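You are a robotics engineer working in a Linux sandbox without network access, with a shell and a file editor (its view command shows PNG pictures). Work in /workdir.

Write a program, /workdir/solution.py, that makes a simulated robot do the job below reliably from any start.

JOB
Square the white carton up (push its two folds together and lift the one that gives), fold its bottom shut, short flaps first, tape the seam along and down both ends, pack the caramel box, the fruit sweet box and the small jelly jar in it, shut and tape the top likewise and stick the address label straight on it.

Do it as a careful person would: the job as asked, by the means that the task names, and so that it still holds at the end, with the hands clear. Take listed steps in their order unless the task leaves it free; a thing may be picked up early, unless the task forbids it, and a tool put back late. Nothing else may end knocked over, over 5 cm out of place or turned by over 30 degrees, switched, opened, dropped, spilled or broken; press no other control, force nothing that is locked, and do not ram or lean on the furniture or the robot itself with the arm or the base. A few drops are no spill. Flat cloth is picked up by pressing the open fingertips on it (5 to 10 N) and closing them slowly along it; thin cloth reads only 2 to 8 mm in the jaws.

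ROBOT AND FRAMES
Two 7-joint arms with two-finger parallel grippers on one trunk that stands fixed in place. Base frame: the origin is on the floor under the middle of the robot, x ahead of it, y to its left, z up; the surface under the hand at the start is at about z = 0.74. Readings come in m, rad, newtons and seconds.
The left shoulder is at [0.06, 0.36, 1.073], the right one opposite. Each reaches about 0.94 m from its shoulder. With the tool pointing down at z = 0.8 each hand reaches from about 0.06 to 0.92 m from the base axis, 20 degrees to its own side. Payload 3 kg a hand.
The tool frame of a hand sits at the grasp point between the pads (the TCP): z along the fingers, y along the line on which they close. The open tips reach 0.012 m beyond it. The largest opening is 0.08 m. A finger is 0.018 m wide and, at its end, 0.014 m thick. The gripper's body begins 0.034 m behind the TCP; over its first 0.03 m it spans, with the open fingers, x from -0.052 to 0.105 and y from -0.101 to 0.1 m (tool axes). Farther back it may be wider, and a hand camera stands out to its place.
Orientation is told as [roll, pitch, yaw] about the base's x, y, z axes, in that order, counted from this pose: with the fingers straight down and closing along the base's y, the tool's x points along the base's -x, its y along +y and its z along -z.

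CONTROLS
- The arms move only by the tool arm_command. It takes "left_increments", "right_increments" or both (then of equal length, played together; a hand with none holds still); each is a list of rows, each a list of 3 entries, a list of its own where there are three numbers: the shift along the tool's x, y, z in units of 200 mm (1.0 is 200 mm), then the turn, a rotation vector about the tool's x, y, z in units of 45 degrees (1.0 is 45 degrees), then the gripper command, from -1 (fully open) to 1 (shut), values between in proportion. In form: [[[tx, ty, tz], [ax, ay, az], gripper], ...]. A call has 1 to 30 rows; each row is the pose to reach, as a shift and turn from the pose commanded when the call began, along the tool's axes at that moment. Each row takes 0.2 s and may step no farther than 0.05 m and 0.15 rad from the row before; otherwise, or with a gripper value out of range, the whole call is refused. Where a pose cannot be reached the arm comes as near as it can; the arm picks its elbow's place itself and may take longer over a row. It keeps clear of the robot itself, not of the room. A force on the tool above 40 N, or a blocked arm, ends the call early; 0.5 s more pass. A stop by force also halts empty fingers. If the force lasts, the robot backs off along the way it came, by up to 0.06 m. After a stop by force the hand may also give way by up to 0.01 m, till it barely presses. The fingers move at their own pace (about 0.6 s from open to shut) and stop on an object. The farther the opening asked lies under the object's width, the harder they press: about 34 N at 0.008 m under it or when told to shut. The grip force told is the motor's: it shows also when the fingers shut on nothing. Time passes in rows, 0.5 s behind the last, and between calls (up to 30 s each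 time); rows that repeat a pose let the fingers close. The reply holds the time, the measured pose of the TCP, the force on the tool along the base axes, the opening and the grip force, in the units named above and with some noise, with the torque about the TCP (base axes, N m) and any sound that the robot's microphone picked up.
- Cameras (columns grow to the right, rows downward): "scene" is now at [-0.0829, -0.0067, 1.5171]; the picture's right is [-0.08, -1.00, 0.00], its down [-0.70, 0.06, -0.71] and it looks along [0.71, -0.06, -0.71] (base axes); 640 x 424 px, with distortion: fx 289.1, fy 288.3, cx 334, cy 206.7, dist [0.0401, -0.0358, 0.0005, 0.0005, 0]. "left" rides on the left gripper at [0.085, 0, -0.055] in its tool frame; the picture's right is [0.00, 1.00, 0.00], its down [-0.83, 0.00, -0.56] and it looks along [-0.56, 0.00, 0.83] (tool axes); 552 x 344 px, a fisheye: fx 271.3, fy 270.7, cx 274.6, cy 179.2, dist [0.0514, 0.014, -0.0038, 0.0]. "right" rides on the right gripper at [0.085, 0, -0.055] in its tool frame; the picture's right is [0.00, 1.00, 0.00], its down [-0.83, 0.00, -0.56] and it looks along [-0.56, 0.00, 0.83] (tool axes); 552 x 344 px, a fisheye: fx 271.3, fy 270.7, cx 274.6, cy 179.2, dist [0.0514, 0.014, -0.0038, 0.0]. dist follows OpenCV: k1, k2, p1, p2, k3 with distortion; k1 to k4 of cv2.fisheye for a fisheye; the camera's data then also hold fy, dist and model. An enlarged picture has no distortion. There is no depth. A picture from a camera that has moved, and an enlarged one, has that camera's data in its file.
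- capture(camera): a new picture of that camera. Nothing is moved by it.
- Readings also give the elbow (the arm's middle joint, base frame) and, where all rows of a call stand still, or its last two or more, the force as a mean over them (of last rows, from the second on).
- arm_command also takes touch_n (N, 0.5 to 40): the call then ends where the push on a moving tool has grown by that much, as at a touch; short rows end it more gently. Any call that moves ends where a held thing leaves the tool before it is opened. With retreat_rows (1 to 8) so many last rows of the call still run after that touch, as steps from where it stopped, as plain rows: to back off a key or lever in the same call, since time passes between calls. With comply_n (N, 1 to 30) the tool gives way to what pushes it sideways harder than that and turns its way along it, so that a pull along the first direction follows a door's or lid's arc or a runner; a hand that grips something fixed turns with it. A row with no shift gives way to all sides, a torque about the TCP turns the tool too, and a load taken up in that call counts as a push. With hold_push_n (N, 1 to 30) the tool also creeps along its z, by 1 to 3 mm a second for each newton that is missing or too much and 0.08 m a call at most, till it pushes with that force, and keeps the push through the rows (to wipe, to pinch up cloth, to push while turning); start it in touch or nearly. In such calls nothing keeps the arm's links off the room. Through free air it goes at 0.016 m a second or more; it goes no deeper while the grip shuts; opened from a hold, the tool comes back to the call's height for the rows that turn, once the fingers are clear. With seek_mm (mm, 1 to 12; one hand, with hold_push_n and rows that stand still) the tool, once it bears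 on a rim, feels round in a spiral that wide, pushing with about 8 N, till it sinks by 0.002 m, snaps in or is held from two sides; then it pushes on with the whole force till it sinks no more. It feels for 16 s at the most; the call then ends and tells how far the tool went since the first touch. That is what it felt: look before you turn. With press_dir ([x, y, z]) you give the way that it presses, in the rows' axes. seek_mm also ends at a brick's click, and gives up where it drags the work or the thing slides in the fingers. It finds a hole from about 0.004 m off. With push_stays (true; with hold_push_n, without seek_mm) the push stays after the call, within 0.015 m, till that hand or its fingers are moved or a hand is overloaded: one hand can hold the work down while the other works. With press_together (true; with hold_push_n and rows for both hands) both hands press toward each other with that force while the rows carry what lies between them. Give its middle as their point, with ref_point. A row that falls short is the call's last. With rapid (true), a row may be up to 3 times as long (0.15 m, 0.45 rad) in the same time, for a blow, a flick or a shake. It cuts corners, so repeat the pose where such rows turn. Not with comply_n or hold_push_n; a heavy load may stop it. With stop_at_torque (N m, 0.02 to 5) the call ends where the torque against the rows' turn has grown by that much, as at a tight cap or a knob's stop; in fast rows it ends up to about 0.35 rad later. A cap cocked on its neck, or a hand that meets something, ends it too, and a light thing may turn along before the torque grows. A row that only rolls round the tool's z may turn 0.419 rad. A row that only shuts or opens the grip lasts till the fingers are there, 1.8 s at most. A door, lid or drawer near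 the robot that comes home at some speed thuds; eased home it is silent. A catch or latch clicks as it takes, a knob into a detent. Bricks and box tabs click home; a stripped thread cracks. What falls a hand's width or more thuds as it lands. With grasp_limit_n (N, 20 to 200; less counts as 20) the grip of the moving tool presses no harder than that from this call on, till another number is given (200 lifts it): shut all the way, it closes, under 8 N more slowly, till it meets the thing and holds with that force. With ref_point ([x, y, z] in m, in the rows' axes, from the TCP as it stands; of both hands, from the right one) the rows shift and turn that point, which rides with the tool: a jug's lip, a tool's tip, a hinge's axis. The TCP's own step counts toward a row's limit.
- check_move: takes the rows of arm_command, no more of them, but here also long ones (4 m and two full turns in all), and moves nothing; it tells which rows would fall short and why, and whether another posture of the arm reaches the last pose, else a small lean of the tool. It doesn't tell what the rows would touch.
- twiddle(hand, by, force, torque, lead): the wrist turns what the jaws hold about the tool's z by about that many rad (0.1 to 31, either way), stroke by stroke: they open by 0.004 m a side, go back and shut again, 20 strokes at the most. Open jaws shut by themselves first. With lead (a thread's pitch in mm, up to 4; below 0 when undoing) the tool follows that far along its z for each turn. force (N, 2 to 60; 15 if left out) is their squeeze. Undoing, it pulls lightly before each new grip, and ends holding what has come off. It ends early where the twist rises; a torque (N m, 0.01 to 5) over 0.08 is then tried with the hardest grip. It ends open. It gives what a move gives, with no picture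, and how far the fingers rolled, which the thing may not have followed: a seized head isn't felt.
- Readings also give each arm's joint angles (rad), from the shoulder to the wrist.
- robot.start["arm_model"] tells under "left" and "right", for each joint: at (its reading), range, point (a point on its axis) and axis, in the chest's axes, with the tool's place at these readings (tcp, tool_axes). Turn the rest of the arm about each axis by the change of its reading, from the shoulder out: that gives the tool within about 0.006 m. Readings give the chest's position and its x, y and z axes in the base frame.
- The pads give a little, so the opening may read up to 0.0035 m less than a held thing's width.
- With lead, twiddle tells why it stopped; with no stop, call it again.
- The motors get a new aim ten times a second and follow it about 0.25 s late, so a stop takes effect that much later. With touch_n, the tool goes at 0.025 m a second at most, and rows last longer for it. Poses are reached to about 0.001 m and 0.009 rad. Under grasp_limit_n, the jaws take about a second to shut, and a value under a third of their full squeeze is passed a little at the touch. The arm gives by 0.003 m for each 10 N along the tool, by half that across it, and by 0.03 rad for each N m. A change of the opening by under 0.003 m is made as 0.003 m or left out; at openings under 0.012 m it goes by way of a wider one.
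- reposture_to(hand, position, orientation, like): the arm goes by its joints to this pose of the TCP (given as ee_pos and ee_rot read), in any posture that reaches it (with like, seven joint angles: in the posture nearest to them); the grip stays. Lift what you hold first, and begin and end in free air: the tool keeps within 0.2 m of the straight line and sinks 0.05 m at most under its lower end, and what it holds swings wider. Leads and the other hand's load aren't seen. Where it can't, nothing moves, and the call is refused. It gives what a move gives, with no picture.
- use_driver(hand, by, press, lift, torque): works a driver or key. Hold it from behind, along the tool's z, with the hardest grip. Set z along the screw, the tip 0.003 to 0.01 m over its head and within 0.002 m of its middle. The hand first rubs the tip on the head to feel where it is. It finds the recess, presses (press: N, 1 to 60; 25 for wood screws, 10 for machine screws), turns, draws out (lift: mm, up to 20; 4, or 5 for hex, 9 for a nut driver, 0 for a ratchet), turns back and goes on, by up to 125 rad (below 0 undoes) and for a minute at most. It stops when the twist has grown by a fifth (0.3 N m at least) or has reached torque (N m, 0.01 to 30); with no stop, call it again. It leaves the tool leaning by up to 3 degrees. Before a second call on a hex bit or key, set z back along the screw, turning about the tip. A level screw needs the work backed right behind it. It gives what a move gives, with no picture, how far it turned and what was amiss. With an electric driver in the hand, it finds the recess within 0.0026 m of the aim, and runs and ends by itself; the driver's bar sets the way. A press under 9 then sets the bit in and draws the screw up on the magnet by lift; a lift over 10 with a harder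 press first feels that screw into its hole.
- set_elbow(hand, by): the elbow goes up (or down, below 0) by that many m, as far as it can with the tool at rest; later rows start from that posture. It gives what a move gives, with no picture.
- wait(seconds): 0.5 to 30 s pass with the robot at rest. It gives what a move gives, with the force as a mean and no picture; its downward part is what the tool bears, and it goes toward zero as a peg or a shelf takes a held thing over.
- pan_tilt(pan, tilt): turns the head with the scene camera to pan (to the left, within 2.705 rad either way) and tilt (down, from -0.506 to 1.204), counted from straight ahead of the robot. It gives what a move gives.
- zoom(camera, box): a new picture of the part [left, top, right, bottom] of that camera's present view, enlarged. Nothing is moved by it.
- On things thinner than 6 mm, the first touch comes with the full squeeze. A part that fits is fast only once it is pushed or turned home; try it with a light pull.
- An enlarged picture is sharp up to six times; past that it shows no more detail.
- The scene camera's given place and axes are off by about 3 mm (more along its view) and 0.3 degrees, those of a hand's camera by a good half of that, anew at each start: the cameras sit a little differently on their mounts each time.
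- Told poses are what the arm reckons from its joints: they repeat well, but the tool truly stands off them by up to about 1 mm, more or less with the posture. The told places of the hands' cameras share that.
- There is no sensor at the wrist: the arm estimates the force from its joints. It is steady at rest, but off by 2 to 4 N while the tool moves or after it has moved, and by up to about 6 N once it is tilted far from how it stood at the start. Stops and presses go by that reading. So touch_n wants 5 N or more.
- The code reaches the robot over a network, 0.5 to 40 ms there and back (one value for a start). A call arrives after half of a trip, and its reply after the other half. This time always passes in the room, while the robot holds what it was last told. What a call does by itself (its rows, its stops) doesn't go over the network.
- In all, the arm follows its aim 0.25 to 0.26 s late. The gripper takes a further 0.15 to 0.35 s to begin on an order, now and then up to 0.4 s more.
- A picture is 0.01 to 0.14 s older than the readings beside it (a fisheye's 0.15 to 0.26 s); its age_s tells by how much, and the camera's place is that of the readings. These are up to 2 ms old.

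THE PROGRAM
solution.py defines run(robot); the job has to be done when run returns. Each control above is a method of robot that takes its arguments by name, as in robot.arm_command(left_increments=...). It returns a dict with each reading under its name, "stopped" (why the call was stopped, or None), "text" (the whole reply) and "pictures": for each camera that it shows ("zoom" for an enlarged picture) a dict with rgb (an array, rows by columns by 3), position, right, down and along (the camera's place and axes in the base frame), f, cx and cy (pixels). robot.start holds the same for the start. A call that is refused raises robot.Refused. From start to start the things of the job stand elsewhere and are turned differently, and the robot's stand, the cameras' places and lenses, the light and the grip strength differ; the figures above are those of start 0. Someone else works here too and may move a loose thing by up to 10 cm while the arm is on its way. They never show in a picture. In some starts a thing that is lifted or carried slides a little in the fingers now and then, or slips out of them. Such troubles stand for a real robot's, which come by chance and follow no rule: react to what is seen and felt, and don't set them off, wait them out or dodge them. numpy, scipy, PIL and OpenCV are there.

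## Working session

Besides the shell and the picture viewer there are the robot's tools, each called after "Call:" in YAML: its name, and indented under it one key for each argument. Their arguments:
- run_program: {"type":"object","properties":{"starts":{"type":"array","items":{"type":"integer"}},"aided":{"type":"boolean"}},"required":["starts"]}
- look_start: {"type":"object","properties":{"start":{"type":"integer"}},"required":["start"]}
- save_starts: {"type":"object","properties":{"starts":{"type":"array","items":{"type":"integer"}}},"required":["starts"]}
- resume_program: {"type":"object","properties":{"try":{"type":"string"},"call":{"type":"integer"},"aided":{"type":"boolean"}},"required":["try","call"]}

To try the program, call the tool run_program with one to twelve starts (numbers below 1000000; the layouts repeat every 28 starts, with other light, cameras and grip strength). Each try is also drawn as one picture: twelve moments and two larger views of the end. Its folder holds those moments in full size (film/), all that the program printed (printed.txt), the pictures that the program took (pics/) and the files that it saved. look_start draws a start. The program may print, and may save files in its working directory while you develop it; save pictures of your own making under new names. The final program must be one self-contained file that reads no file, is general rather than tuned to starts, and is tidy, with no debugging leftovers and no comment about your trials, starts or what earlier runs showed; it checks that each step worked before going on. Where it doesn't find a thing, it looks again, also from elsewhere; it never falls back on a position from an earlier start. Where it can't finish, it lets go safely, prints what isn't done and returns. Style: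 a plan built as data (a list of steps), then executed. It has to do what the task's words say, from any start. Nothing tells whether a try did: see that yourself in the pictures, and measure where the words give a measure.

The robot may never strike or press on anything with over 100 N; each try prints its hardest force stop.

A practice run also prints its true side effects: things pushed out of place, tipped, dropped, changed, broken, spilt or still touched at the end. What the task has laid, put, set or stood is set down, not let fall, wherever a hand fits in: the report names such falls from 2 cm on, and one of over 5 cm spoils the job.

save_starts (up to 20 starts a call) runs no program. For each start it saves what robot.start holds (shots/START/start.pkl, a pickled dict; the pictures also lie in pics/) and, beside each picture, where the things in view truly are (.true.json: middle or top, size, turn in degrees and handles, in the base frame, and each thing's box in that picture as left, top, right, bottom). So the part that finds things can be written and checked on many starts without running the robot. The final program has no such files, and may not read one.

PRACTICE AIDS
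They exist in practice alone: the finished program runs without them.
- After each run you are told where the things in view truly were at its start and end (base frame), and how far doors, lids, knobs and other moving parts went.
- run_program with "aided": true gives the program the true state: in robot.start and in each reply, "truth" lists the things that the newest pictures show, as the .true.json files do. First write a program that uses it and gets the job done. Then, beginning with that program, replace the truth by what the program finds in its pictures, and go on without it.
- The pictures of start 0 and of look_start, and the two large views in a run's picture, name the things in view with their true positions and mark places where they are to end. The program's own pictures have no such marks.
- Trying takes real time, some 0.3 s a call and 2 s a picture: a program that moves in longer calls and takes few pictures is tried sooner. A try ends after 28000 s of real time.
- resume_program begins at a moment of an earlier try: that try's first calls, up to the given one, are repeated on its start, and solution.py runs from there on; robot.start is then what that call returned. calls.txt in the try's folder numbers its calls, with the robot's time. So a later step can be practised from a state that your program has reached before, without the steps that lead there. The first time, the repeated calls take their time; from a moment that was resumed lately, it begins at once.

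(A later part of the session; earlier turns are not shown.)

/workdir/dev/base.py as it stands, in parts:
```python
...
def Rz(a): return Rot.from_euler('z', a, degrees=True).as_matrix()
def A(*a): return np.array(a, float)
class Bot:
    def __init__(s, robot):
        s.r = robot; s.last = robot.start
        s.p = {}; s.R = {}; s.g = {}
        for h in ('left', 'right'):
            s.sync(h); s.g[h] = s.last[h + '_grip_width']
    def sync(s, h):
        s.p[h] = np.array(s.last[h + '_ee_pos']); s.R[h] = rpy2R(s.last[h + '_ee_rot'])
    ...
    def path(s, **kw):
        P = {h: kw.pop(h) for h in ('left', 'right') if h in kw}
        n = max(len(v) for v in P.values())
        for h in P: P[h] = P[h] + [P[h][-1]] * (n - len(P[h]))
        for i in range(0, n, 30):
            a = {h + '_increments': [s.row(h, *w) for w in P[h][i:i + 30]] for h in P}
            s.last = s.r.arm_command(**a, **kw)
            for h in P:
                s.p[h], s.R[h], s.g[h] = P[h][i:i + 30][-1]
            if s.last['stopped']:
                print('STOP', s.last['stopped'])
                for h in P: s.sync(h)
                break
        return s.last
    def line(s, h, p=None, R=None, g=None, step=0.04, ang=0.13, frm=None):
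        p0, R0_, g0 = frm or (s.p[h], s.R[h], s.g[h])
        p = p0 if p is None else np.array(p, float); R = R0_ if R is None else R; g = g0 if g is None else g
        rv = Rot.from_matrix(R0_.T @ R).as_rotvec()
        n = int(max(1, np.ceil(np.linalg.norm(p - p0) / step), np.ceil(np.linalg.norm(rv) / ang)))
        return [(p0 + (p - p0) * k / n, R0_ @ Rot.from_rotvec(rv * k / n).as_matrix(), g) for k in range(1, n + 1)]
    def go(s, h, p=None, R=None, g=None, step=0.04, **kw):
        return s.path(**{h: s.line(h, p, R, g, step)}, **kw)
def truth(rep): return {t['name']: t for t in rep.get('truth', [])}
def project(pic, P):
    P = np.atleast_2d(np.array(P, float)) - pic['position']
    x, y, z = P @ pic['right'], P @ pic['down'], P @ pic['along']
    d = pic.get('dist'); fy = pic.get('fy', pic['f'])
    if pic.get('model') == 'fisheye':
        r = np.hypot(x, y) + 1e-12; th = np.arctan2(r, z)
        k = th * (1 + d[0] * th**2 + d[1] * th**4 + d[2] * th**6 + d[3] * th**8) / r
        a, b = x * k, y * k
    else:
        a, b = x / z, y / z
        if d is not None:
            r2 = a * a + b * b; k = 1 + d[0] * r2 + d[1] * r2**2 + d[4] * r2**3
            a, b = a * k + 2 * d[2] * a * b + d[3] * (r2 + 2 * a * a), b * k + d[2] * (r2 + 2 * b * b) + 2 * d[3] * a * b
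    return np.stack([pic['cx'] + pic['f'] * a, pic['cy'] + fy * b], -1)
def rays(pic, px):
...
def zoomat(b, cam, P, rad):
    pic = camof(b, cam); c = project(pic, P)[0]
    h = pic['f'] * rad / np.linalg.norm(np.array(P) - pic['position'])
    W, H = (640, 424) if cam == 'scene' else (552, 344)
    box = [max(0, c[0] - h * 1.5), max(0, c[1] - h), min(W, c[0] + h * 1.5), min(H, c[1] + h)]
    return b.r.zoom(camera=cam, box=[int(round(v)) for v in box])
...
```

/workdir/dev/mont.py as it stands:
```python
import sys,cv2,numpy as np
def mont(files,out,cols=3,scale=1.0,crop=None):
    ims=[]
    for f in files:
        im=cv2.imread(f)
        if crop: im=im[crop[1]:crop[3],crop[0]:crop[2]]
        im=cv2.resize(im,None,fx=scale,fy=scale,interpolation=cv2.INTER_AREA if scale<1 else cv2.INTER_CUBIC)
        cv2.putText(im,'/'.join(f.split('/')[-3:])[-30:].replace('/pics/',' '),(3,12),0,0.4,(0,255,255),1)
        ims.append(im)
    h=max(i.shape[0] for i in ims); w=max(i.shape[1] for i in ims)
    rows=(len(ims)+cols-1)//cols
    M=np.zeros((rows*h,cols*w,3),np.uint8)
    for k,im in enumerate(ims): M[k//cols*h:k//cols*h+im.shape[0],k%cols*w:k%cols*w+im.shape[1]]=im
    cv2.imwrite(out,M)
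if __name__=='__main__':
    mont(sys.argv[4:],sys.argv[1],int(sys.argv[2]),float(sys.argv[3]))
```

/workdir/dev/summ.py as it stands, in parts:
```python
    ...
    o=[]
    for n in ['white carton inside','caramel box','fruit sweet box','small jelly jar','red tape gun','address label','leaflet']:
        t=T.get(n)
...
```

View /workdir/view/m.png

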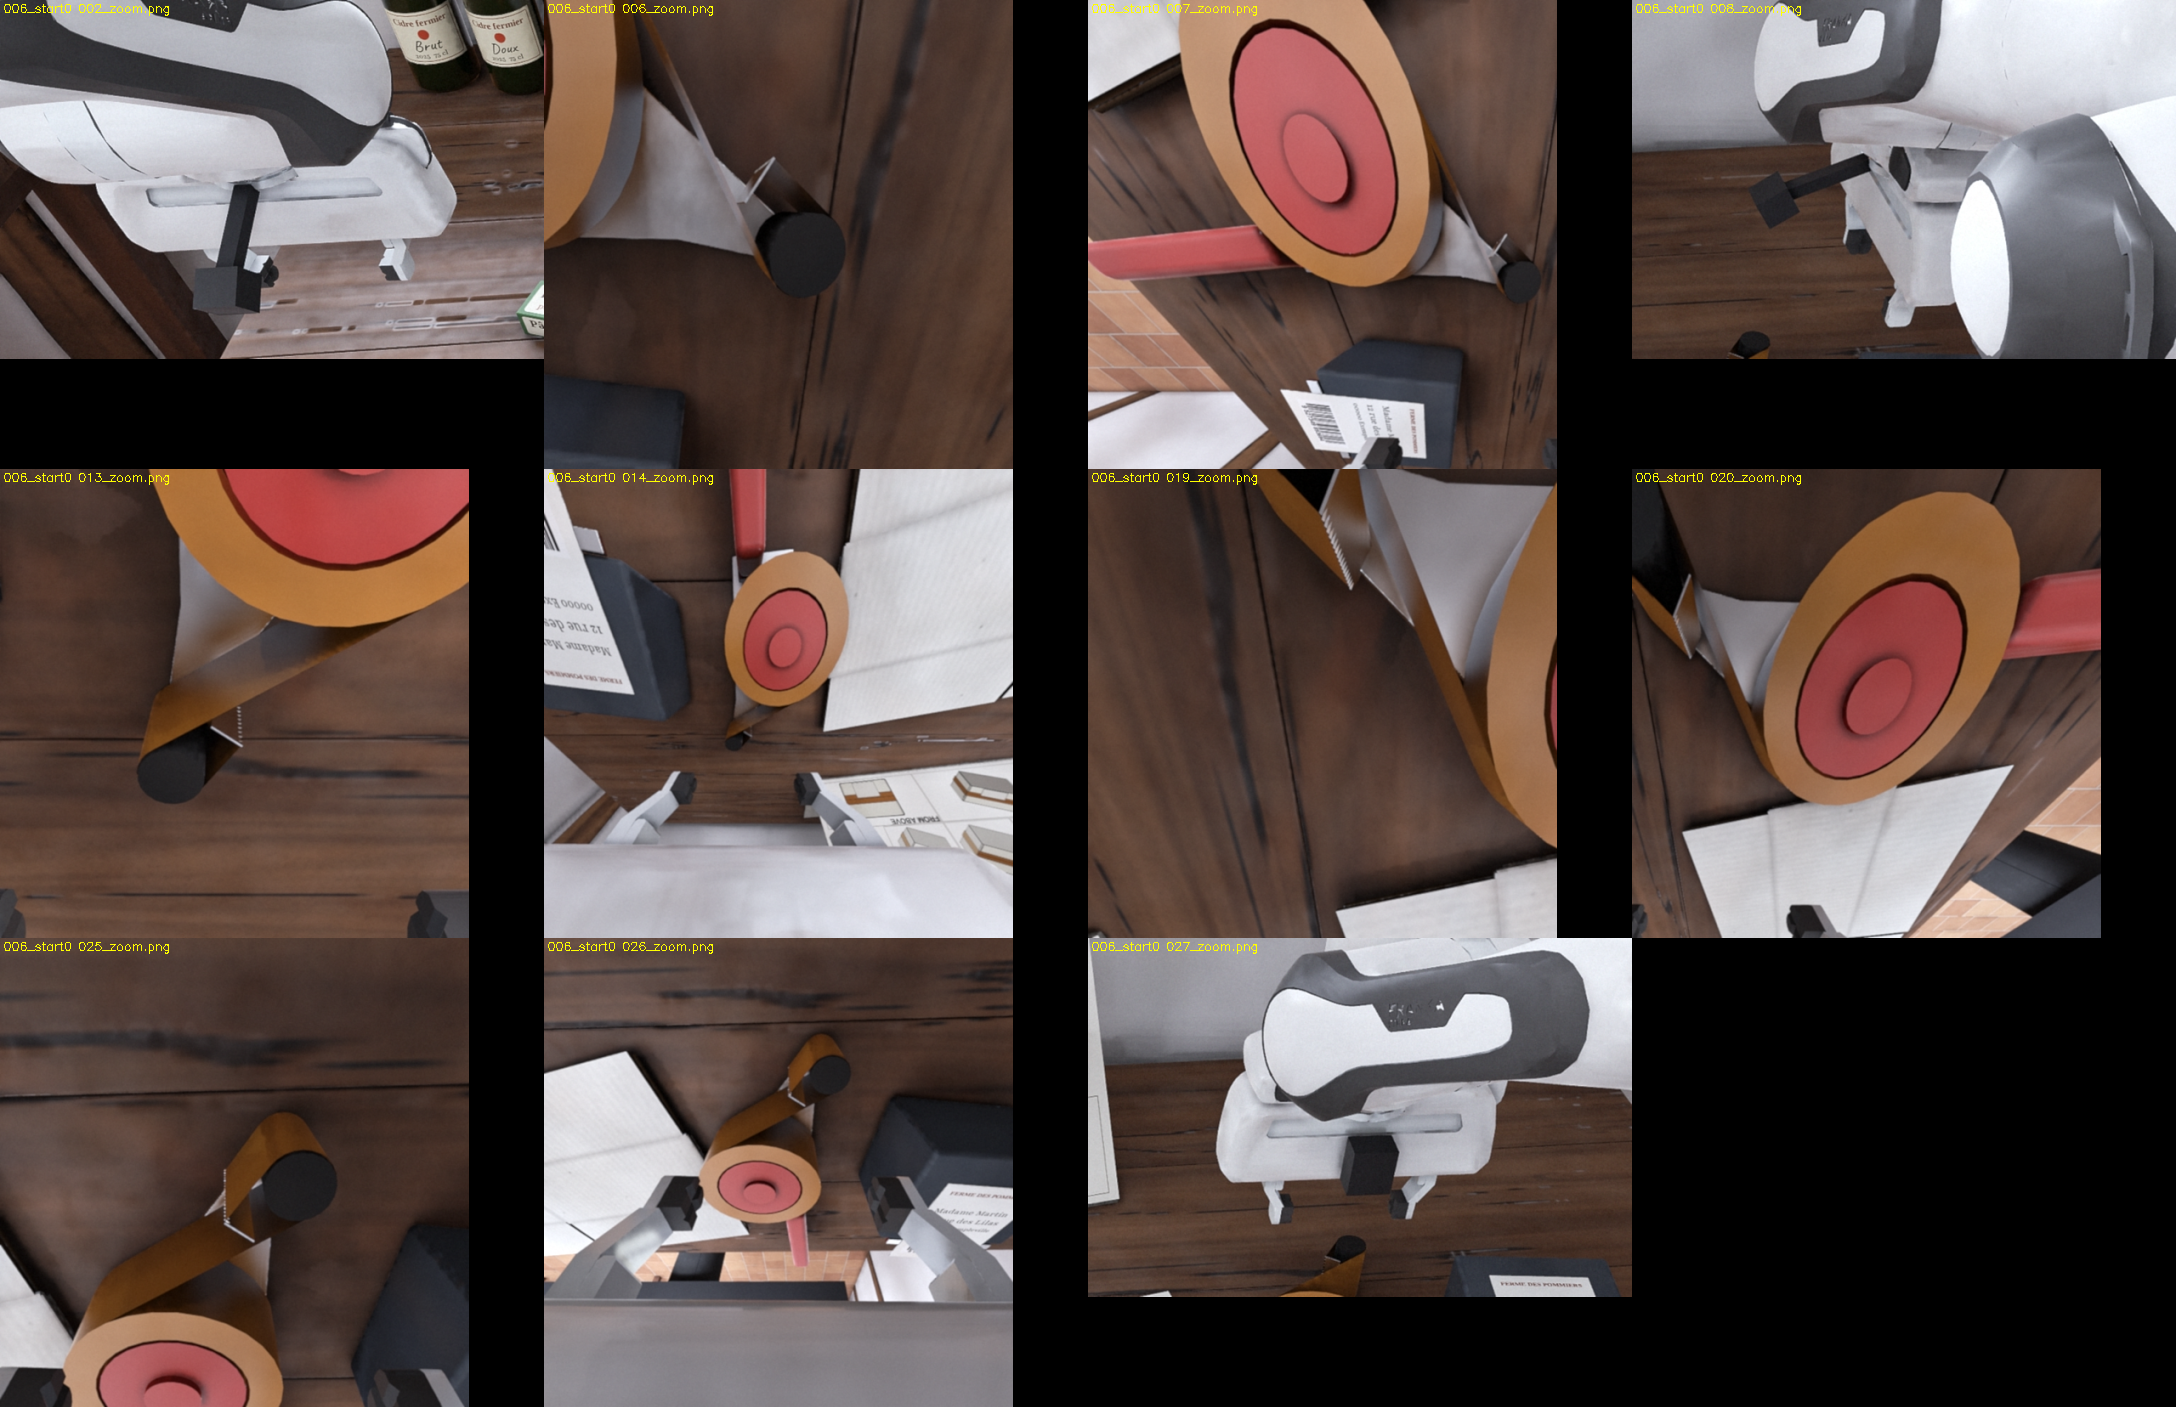

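```bash
cd /workdir; cat > dev/off.py <<'E'
import json,sys,glob
sys.path.insert(0,'/workdir/dev')
from base import *
def load(f):
    d=json.load(open(f.replace('.png','.json')))
    for k in ('position','right','down','along'): d[k]=np.array(d[k])
    d['rgb']=cv2.imread(f)[:,:,::-1].copy(); return d
def rect(pic,o,ex,ey,xr,yr,res=0.0005,grid=0.01):
    xs=np.arange(xr[0],xr[1],res); ys=np.arange(yr[1],yr[0],-res)
    X,Y=np.meshgrid(xs,ys); P=np.array(o)+X[...,None]*np.array(ex)+Y[...,None]*np.array(ey)
    uv=project(pic,P.reshape(-1,3)).reshape(*X.shape,2).astype(np.float32)
    im=cv2.remap(pic['rgb'][:,:,::-1],uv[...,0],uv[...,1],cv2.INTER_LINEAR)
    if grid:
        ov=im.copy()
        for x in np.arange(np.ceil(xr[0]/grid),xr[1]/grid)*grid:
            c=int(round((x-xr[0])/res)); cv2.line(ov,(c,0),(c,im.shape[0]),(0,255,0),1); cv2.putText(im,'%d'%round(x*1000),(c+1,10),0,0.3,(0,255,255),1)
        for y in np.arange(np.ceil(yr[0]/grid),yr[1]/grid)*grid:
            c=int(round((yr[1]-y)/res)); cv2.line(ov,(0,c),(im.shape[1],c),(0,255,0),1); cv2.putText(im,'%d'%round(y*1000),(0,c-1),0,0.3,(0,255,255),1)
        im=cv2.addWeighted(im,0.8,ov,0.2,0)
    return im
def tri(*obs):
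    M=np.zeros((3,3)); v=np.zeros(3)
    for pic,px in obs:
        d=rays(pic,px)[0]; Q=np.eye(3)-np.outer(d,d); M+=Q; v+=Q@pic['position']
    return np.linalg.solve(M,v)
E
python3 - <<'E'
import sys; sys.path.insert(0,'/workdir/dev')
from off import *
P='runs/006_start0/pics/'
R=Rz(4); o=A(0.697,-0.328,0.793)
ims=[rect(load(P+f),o,R[:,0],R[:,1],(0.07,0.17),(-0.08,0.02),0.0002) for f in ('006_zoom.png','013_zoom.png','025_zoom.png')]
a=np.hstack(ims)
b=rect(load('runs/004_start0/pics/008_zoom.png'),o,R[:,0],R[:,1],(-0.19,0.185),(-0.09,0.085),0.00025)
c=rect(load('runs/006_start0/pics/014_zoom.png'),A(0.697,-0.328,0.742),R[:,0],R[:,1],(-0.19,0.185),(-0.09,0.06),0.00025)
cv2.imwrite('view/m.png',np.vstack([a[:,:1500],b[:,:1500]]))
E
```

```text
(no output)
```

View /workdir/view/m.png

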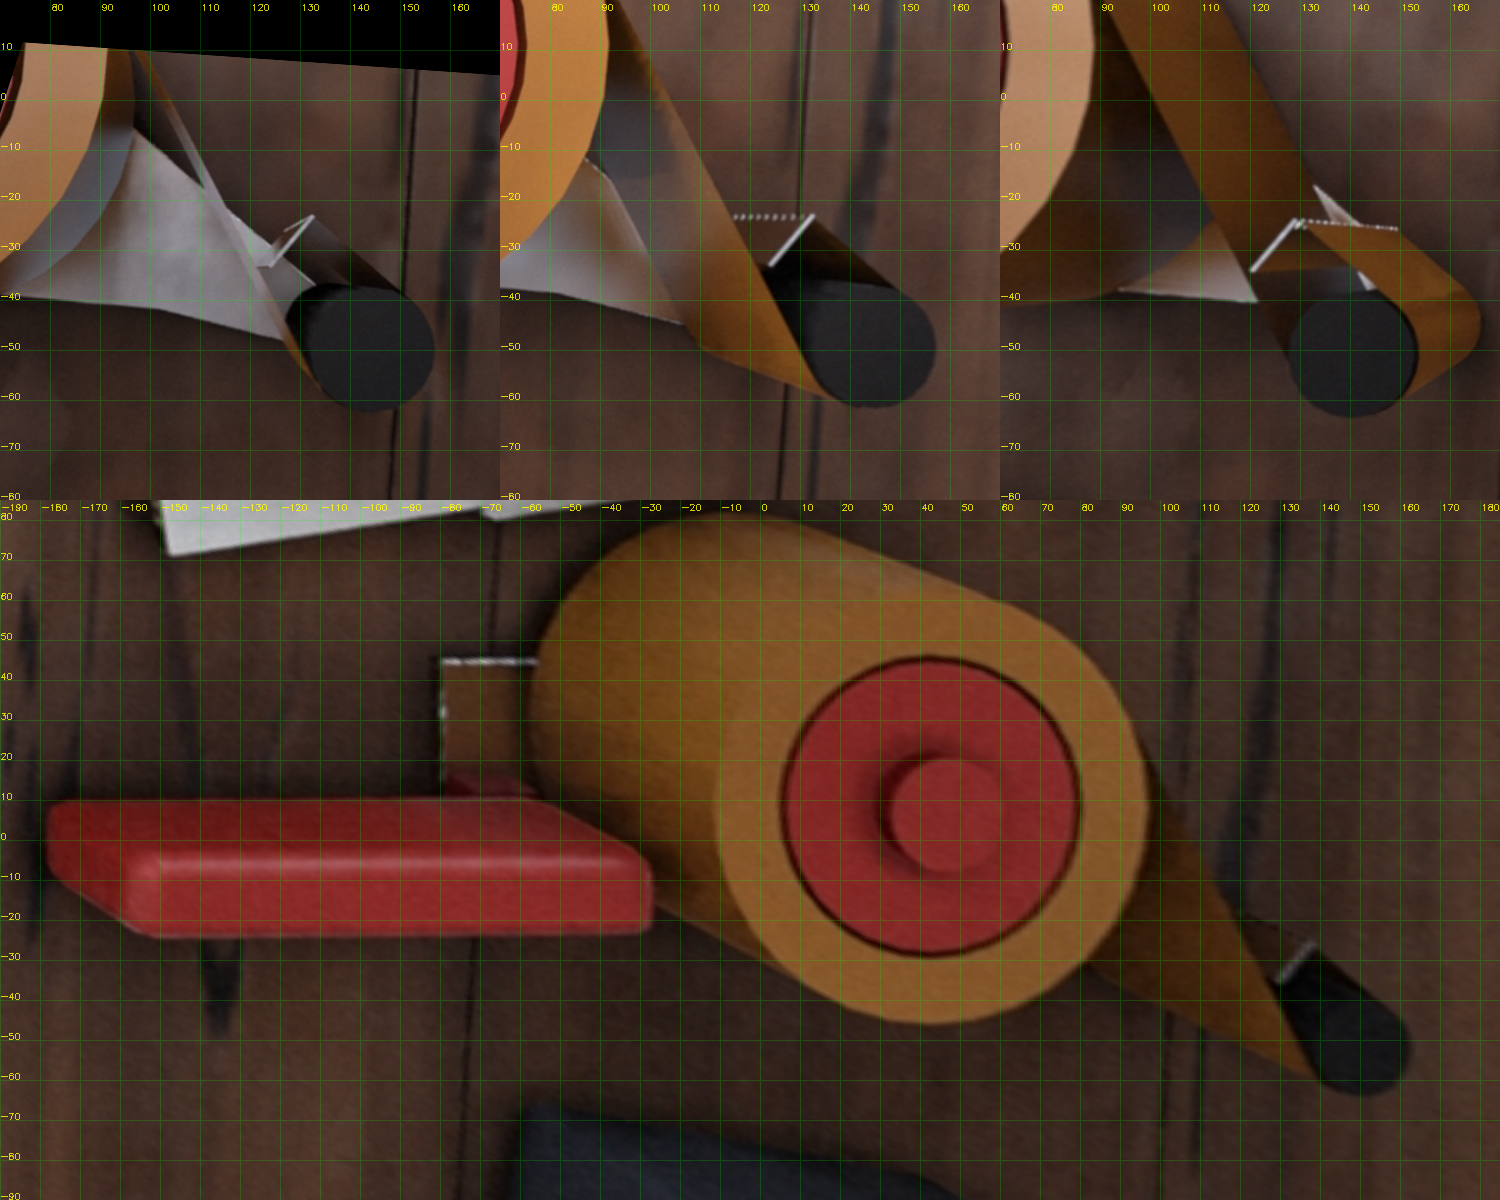

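```bash
cd /workdir; cat > dev/lay.py <<'E'
import sys; sys.path.insert(0,'/workdir/dev')
from off import *
import pickle
def T0(s):
    T={}
    for c in ['scene','left','right']:
        for t in json.load(open(f'/workdir/shots/{s}/pics/000_{c}.true.json'))['things']: T.setdefault(t['name'],t)
    return T
def cframe(T):
    t=T['white carton inside']; R=Rz(t['yaw']); o=np.array(t['top'])+R[:,1]*0.0475; o[2]=0.74
    return o,R
if __name__=='__main__':
    ims=[]
    for s in range(28):
        T=T0(s); o,R=cframe(T)
        pic=load(f'shots/{s}/pics/000_scene.png')
        im=rect(pic,o,R[:,0],R[:,1],(-0.55,0.75),(-0.3,0.6),0.004,0)
        cv2.putText(im,'%d  %.2f %.2f %d'%(s,o[0],o[1],T['white carton inside']['yaw']+90),(3,im.shape[0]-5),0,0.4,(0,255,255),1)
        out=[]
        for n in ['caramel box','fruit sweet box','small jelly jar','red tape gun','label feeder','leaflet']:
            if n in T:
                t=T[n]; c=R.T@(np.array(t['centre'])-o); Q=R.T@Rz(t['yaw'])
                cs=np.array([c+Q@A(a*t['size'][0]/2,b*t['size'][1]/2,0) for a,b in[(1,1),(1,-1),(-1,-1),(-1,1)]])
                cv2.polylines(im,[np.int32(np.stack([(cs[:,0]+0.55)/0.004,(0.6-cs[:,1])/0.004],1))],True,(0,255,0))
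                if 'gun' in n: out.append('gun gap %.3f v %.3f yaw %d'%((c+Q@A(0.037,0.008,0))[0]-0.054-0.292,(c+Q@A(0.037,0.008,0))[1],t['yaw']-T['white carton inside']['yaw']-90))
                elif 'feed' in n or 'leaf' in n: out.append('%s %.2f %.2f %d'%(n[:4],c[0],c[1],t['yaw']-T['white carton inside']['yaw']))
                else: out.append('%.3f@%.2f'%(-0.122-cs[:,0].max(),c[1]))
        print(s,' | '.join(out)); ims.append(im)
    cv2.imwrite('view/m.png',np.vstack([np.hstack(ims[i:i+6]+[ims[0]*0]*(6-len(ims[i:i+6]))) for i in range(0,28,6)]))
E
python3 dev/lay.py
```

```text
0 0.103@-0.01 | 0.090@0.10 | 0.107@0.25 | gun gap 0.012 v 0.006 yaw -9 | labe 0.52 -0.03 -20
1 -0.023@0.20 | 0.067@0.10 | 0.151@-0.08
2 0.104@-0.14 | 0.137@-0.03 | 0.032@-0.05 | gun gap 0.021 v 0.071 yaw 0 | labe 0.51 -0.05 0
3 0.144@-0.08 | 0.019@0.13 | 0.150@0.14 | gun gap 0.020 v 0.071 yaw 0
4 0.047@0.26 | 0.212@0.14 | 0.089@-0.03 | labe 0.53 -0.02 -3
5 0.084@0.02 | 0.041@0.14 | 0.069@0.28 | gun gap 0.013 v -0.009 yaw -17 | labe 0.51 -0.13 -15
6 0.092@-0.01 | 0.171@0.12 | -0.019@0.18 | gun gap 0.000 v -0.034 yaw -16 | labe 0.48 -0.24 -26
7 0.018@-0.05 | 0.080@0.08 | 0.101@-0.06 | gun gap 0.018 v 0.082 yaw 5
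8 0.142@-0.06 | 0.072@0.02 | 0.127@0.11 | gun gap 0.020 v 0.071 yaw 0 | labe 0.50 -0.05 0
9 0.048@-0.07 | 0.072@0.09 | 0.007@0.21 | gun gap 0.016 v 0.047 yaw 1 | labe 0.53 -0.02 -11 | leaf 0.12 0.34 -6
10 0.051@0.05 | 0.111@0.20 | -0.009@0.16 | gun gap 0.057 v 0.075 yaw -16 | labe 0.55 -0.06 -41
11 0.162@-0.05 | 0.137@0.10 | 0.081@0.24 | gun gap 0.000 v 0.090 yaw -2 | leaf 0.07 0.43 12
12 0.106@-0.13 | 0.166@0.03 | 0.061@0.16 | gun gap 0.020 v 0.071 yaw 0 | labe 0.50 -0.05 0
13 0.032@0.16 | 0.039@-0.03 | -0.051@0.19 | gun gap 0.021 v 0.069 yaw 0 | labe 0.50 -0.06 0
14 0.020@-0.10 | 0.154@-0.01 | 0.010@0.18 | gun gap 0.021 v 0.071 yaw 0 | labe 0.51 -0.05 0
15 0.142@0.13 | 0.016@0.00 | 0.181@-0.01 | gun gap 0.020 v 0.072 yaw 0 | labe 0.50 -0.05 0
16 0.050@-0.01 | 0.173@0.06 | 0.123@0.19 | gun gap 0.018 v 0.026 yaw -21
17 0.082@-0.07 | 0.114@0.10 | 0.228@0.16 | gun gap -0.013 v 0.172 yaw 2
18 0.038@-0.06 | 0.124@0.13 | 0.007@0.14 | gun gap 0.043 v 0.071 yaw -5 | labe 0.55 -0.08 4
19 0.035@-0.09 | 0.155@0.04 | 0.066@0.16 | gun gap 0.021 v 0.072 yaw 0 | labe 0.51 -0.05 0
20 0.040@0.19 | 0.111@0.06 | -0.160@0.31 | gun gap 0.083 v 0.154 yaw -13 | labe 0.51 -0.17 -16
21 0.158@-0.07 | 0.106@0.01 | 0.132@0.18 | gun gap 0.020 v 0.073 yaw 0 | labe 0.51 -0.05 0
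22 0.161@-0.10 | -0.009@0.21 | 0.054@0.08 | gun gap 0.020 v 0.073 yaw 0 | labe 0.50 -0.05 0
23 0.021@0.05 | 0.147@-0.01 | 0.081@0.15 | gun gap -0.008 v 0.154 yaw -7
24 0.142@-0.10 | 0.009@-0.06 | 0.135@0.18 | gun gap 0.021 v 0.067 yaw 0 | labe 0.51 -0.06 0
25 0.189@-0.07 | 0.125@0.02 | 0.018@-0.04
26 0.113@-0.12 | 0.124@0.19 | 0.027@0.19 | gun gap 0.020 v 0.072 yaw 0 | labe 0.51 -0.05 0
27 0.061@0.02 | 0.118@0.16 | 0.013@0.14 | gun gap 0.026 v 0.060 yaw -17 | labe 0.55 -0.09 9
```

View /workdir/view/m.png

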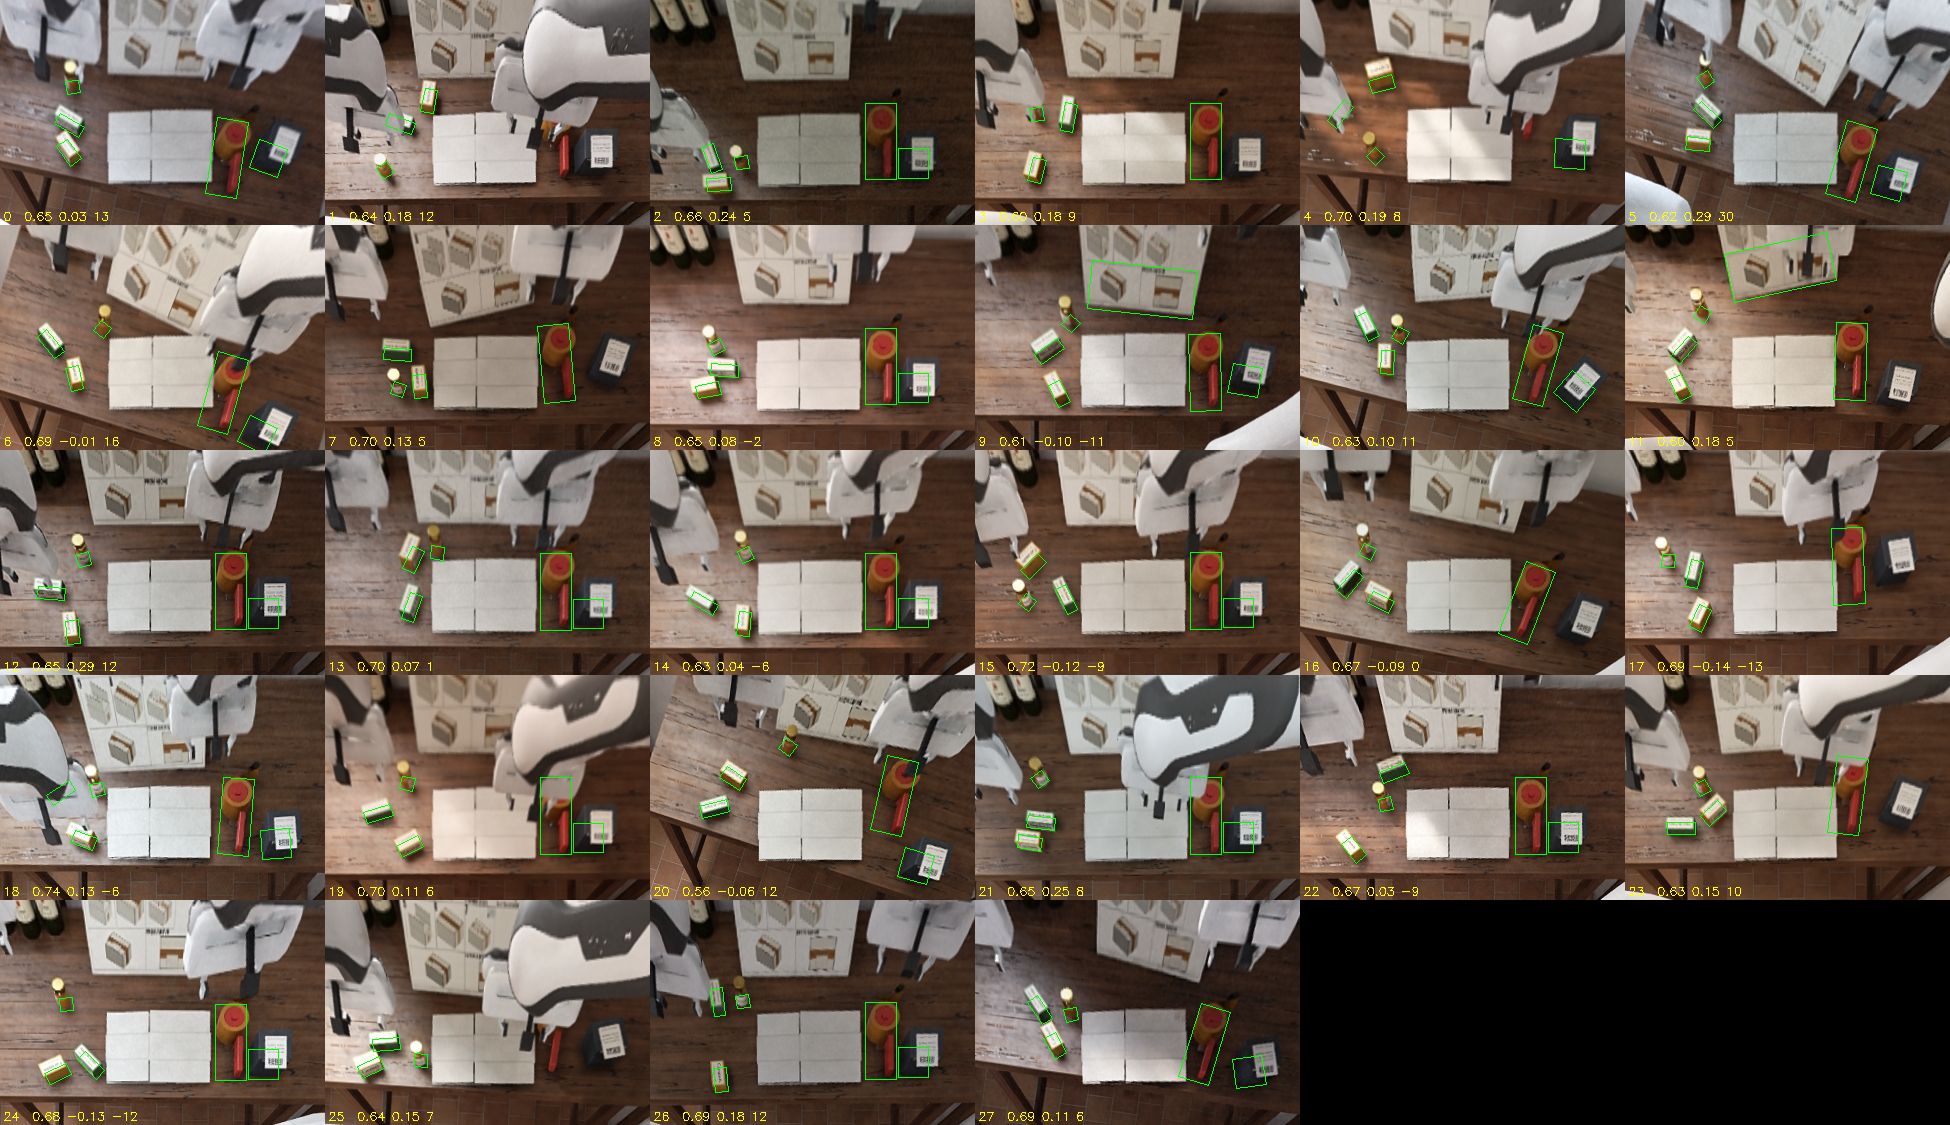

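```bash
cd /workdir; python3 - <<'E'
s=open('dev/base.py').read()
s=s.replace("""            for h in P:
                s.p[h], s.R[h], s.g[h] = P[h][i:i + 30][-1]
            if s.last['stopped']:
                print('STOP', s.last['stopped'])
                for h in P: s.sync(h)
                break
""","""            for h in P:
                s.g[h] = P[h][i:i + 30][-1][2]; s.sync(h)
            if s.last['stopped']:
                print('STOP', s.last['stopped'])
                break
""")
s=s.replace("""        s.r = robot; s.last = robot.start
""","""        s.r = robot; s.last = robot.start
        if 'left_ee_pos' not in s.last: s.last = robot.wait(seconds=0.5)
        import pickle
        s.cams = pickle.load(open('/workdir/shots/%s/start.pkl' % (int(os.getcwd().split('start')[-1].split('_')[0]) % 28), 'rb'))['pictures']
""")
s+='''
def tool(z, x):
    z = np.array(z, float); z /= np.linalg.norm(z); x = np.array(x, float); x -= z * (x @ z); x /= np.linalg.norm(x)
    return np.stack([x, np.cross(z, x), z], 1)
def ang(rep):
    return ' '.join('%s=%.0f' % (''.join(w[0] for w in t['name'].split()[2:]), t['now']) for t in sorted(rep.get('truth', []), key=lambda t: t['name'].split()[::-1]) if 'now' in t)
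def show(b, tag='', rep=None):
    r = b.last; c = truth(rep or r).get('white carton inside')
    print(tag, 't%.0f' % r['time'], 'L', r['left_ee_pos'], r['left_ft_force'], 'R', r['right_ee_pos'], r['right_ft_force'], ang(rep or r), (c['top'], c['yaw']) if c else '')
'''
open('dev/base.py','w').write(s)
E
cat > dev/e1.py <<'E'
def run(robot):
    b = Bot(robot)
    C = Rz(-77); u, v, w = C.T; o = A(0.647, 0.030, 0.74)
    at = lambda a, c, d: o + C @ A(a, c, d)
    RL = tool(-w, -u); RR = tool(-w, u)
    b.path(left=b.line('left', at(-0.1, 0, 0.15), RL, 0.0), right=b.line('right', at(0.2, 0, 0.15), RR, 0.06))
    show(b); print(b.last['left_joint angles'], b.last['right_joint angles'])
    b.go('right', at(0.2, 0, 0.035))
    b.go('right', at(0.2, 0, 0.015), step=0.005, touch_n=6); show(b, 'touch')
    b.go('right', b.p['right'] - u * 0.05, step=0.01, hold_push_n=6); show(b, 'drag')
    b.go('right', b.p['right'] + w * 0.08)
    r = robot.capture(camera='scene'); T = truth(r); print(T['white carton inside'], T.get('white carton'), T['white carton back wall'])
    t = T['white carton inside']; C = Rz(t['yaw']); u, v, w = C.T; o = np.array(t['top']) + v * 0.0475; o[2] = 0.74
    RL = tool(-w * np.cos(0.6) + u * np.sin(0.6), -u); RR = tool(-w * np.cos(0.2) - u * np.sin(0.2), u)
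    b.path(left=b.line('left', at(-0.145, -0.02, 0.1), RL, 0.0), right=b.line('right', at(0.31, -0.02, 0.1), RR, 0.0))
    b.path(left=b.line('left', at(-0.145, -0.02, 0.03), RL, 0.0), right=b.line('right', at(0.31, -0.02, 0.03), RR, 0.0))
    b.go('left', at(-0.145, -0.02, 0.005), step=0.005, touch_n=6); show(b, 'table L')
    b.go('left', b.p['left'] + w * 0.002)
    b.go('right', at(0.31, -0.02, 0.005), step=0.005, touch_n=6); show(b, 'table R')
    b.go('right', b.p['right'] + w * 0.002)
    zoomat(b, 'left', at(-0.125, -0.02, 0), 0.04); zoomat(b, 'right', at(0.3, -0.02, 0), 0.04)
    zoomat(b, 'scene', at(0.08, 0, 0.05), 0.2)
    b.go('right', b.p['right'] - u * 0.04, step=0.002, touch_n=6); show(b, 'push')
    print(C.T @ (b.p['right'] - o), C.T @ (b.p['left'] - o))
    zoomat(b, 'left', at(-0.125, -0.02, 0), 0.04); zoomat(b, 'right', at(0.3, -0.02, 0), 0.04)
    robot.capture(camera='scene')
E
cat dev/base.py dev/e1.py > solution.py
cat > dev/last.sh <<'E'
#!/bin/bash
# usage: last.sh cols scale [pattern]
cd /workdir; P=$(ls -d runs/* | tail -1); python3 dev/mont.py view/m.png $1 $2 $(ls $P/pics/*${3:-zoom}*.png | grep -v '/000_')
E
chmod +x dev/last.sh
```

```text
(no output)
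```

Call:
run_program:
  starts: [0]
  aided: true

```text
start 0: the program ran to its end; ended at 20 s after 19 calls; force stops 1, the hardest at 92 N; side effects: none; picture: runs/007_start0/film.png
truly, at the start (base frame, m): white carton middle [0.647, 0.03, 0.742], turned -77.0 degrees; caramel box middle [0.574, 0.294, 0.757], turned -132.0 degrees; white carton inside top [0.601, 0.019, 0.828], turned -77.0 degrees; fruit sweet box middle [0.681, 0.316, 0.755], turned -108.0 degrees; small jelly jar middle [0.833, 0.338, 0.769], turned -159.0 degrees; address label middle [0.706, -0.485, 0.815], turned -97.0 degrees; white carton back bottom flap middle [0.59, -0.157, 0.752], turned to 0.0 degrees (shut 90.0, open 0.0); white carton back wall middle [0.684, -0.136, 0.752], turned to 178.0 degrees (shut 90.0, open 0.0); red tape gun middle [0.697, -0.328, 0.769], turned 4.0 degrees; white carton back top flap middle [0.778, -0.115, 0.752], turned to 0.0 degrees (shut 90.0, open 0.0); white carton front bottom flap middle [0.553, 0.009, 0.742], turned to 0.0 degrees (shut 90.0, open 0.0); white carton left bottom flap middle [0.549, 0.044, 0.749], turned to 0.0 degrees (shut 90.0, open 0.0); white carton left wall middle [0.639, 0.064, 0.749], turned to 2.0 degrees (shut 90.0, open 0.0); white carton front top flap middle [0.741, 0.051, 0.742], turned to 0.0 degrees (shut 90.0, open 0.0); white carton left top flap middle [0.729, 0.084, 0.749], turned to 0.0 degrees (shut 90.0, open 0.0); label feeder middle [0.732, -0.488, 0.777], turned -97.0 degrees
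truly, at the end (base frame, m): white carton middle [0.641, 0.075, 0.742], turned -78.0 degrees; caramel box middle [0.576, 0.296, 0.757], turned -131.0 degrees; white carton inside top [0.595, 0.066, 0.828], turned -78.0 degrees; fruit sweet box middle [0.681, 0.316, 0.755], turned -108.0 degrees; small jelly jar middle [0.833, 0.338, 0.769], turned -159.0 degrees; address label middle [0.706, -0.485, 0.815], turned -97.0 degrees; white carton right wall middle [0.682, -0.126, 0.745], turned to 2.0 degrees (shut 90.0, open 0.0); white carton right bottom flap middle [0.591, -0.144, 0.745], turned to 0.0 degrees (shut 90.0, open 0.0); white carton back wall middle [0.675, -0.091, 0.752], turned to 178.0 degrees (shut 90.0, open 0.0); white carton left wall middle [0.634, 0.109, 0.749], turned to 2.0 degrees (shut 90.0, open 0.0); white carton back bottom flap middle [0.581, -0.111, 0.752], turned to 0.0 degrees (shut 90.0, open 0.0); white carton right top flap middle [0.773, -0.107, 0.745], turned to 0.0 degrees (shut 90.0, open 0.0); white carton left bottom flap middle [0.543, 0.091, 0.749], turned to 0.0 degrees (shut 90.0, open 0.0); red tape gun middle [0.697, -0.328, 0.769], turned 4.0 degrees; white carton back top flap middle [0.769, -0.072, 0.752], turned to 0.0 degrees (shut 90.0, open 0.0); white carton left top flap middle [0.725, 0.128, 0.749], turned to 0.0 degrees (shut 90.0, open 0.0)
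truly, parts that move: white carton back bottom flap turns from 90 (shut) to 0 (open) degrees: 0 at the start, 0 to 0 on the way, 0 at the end; white carton back wall turns from 90 (shut) to 0 (open) degrees: 178 at the start, 178 to 178 on the way, 178 at the end; white carton back top flap turns from 90 (shut) to 0 (open) degrees: 0 at the start, 0 to 0 on the way, 0 at the end; white carton front bottom flap turns from 90 (shut) to 0 (open) degrees: 0 at the start, 0 to 0 on the way, 0 at the end; white carton left bottom flap turns from 90 (shut) to 0 (open) degrees: 0 at the start, 0 to 0 on the way, 0 at the end; white carton left wall turns from 90 (shut) to 0 (open) degrees: 2 at the start, 2 to 2 on the way, 2 at the end; white carton front top flap turns from 90 (shut) to 0 (open) degrees: 0 at the start, 0 to 0 on the way, -0 at the end; white carton left top flap turns from 90 (shut) to 0 (open) degrees: 0 at the start, 0 to 0 on the way, 0 at the end
 t3 L [0.6245, 0.1276, 0.8897] [-1.1, 0.5, -2.3] R [0.6924, -0.1654, 0.8906] [1.9, 2.4, 0.4] bbf=0 fbf=0 lbf=0 btf=0 ftf=0 ltf=0 bw=178 lw=2 ([0.601, 0.019, 0.828], -77.0)
[0.169, 0.435, 0.23, 1.983, -0.145, 0.744, -0.853] [0.054, 0.571, 0.272, 1.766, -0.195, 0.827, -1.379]
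STOP stopped in row 4 (right hand): the force on the tool changed by as much as was asked; the commanded pose now lies on the row's line, as far along as the tool got
touch t6 L [0.6247, 0.1275, 0.8896] [-1.0, 0.2, -2.2] R [0.6921, -0.1653, 0.7633] [2.0, -0.6, -0.9] bbf=0 fbf=0 lbf=0 btf=0 ftf=0 ltf=0 bw=178 lw=2 ([0.601, 0.016, 0.833], -77.0)
drag t8 L [0.6246, 0.1275, 0.8896] [-0.9, 0.2, -2.2] R [0.6818, -0.1171, 0.7634] [1.9, -3.6, 5.8] bbf=0 fbf=0 lbf=0 btf=0 ftf=0 ltf=0 bw=178 lw=2 ([0.596, 0.061, 0.833], -78.0)
{'name': 'white carton inside', 'top': [0.595, 0.065, 0.829], 'size': [0.228, 0.158], 'yaw': -78.0} {'name': 'white carton', 'centre': [0.641, 0.074, 0.742], 'size': [0.24, 0.106, 0.004], 'yaw': -78.0, 'tilt': 0, 'foot_top_z': [0.74, 0.744]} {'name': 'white carton back wall', 'centre': [0.675, -0.092, 0.752], 'moves': 'turns', 'axis': [-0.98, -0.2, 0.0], 'pivot': [0.699, -0.21, 0.75], 'now': 178.0, 'shut_open': [90.0, 0.0]}
STOP stopped in row 2 (left hand): the force on the tool passed its limit at 92 N (the readings are from after the stop); the commanded pose is now the measured one
STOP stopped in row 2 (left hand): the force on the tool changed by as much as was asked; the commanded pose now lies on the row's line, as far along as the tool got
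table L t12 L [0.5916, 0.2131, 0.7869] [-1.1, -0.9, 1.3] R [0.6862, -0.232, 0.7837] [0.4, -1.3, 0.2] bbf=0 fbf=-0 lbf=0 btf=0 ftf=-0 ltf=0 bw=178 lw=2 ([0.595, 0.065, 0.829], -78.0)
STOP stopped in row 6 (right hand): the force on the tool changed by as much as was asked; the commanded pose now lies on the row's line, as far along as the tool got
table R t14 L [0.5918, 0.2134, 0.7887] [-1.2, -0.1, -2.1] R [0.6858, -0.2315, 0.7645] [-1.5, 0.5, -0.3] bbf=0 fbf=-0 lbf=0 btf=0 ftf=-0 ltf=0 bw=178 lw=2 ([0.595, 0.065, 0.829], -78.0)
push t20 L [0.5918, 0.2134, 0.7887] [-1.1, -0.1, -2.1] R [0.6781, -0.1921, 0.7672] [1.5, -1.2, -0.9] bbf=0 fbf=0 lbf=0 rbf=0 btf=0 ftf=-0 ltf=0 bw=178 lw=2 ([0.595, 0.066, 0.828], -78.0)
[ 0.26875921 -0.01967003  0.0272    ] [-0.14594103 -0.019853    0.0485    ]
```

```bash
cd /workdir; dev/last.sh 3 0.8; tail -3 $(ls -d runs/* | tail -1)/calls.txt
```

```text
17 20.1 s zoom
18 20.1 s zoom
19 20.1 s capture
```

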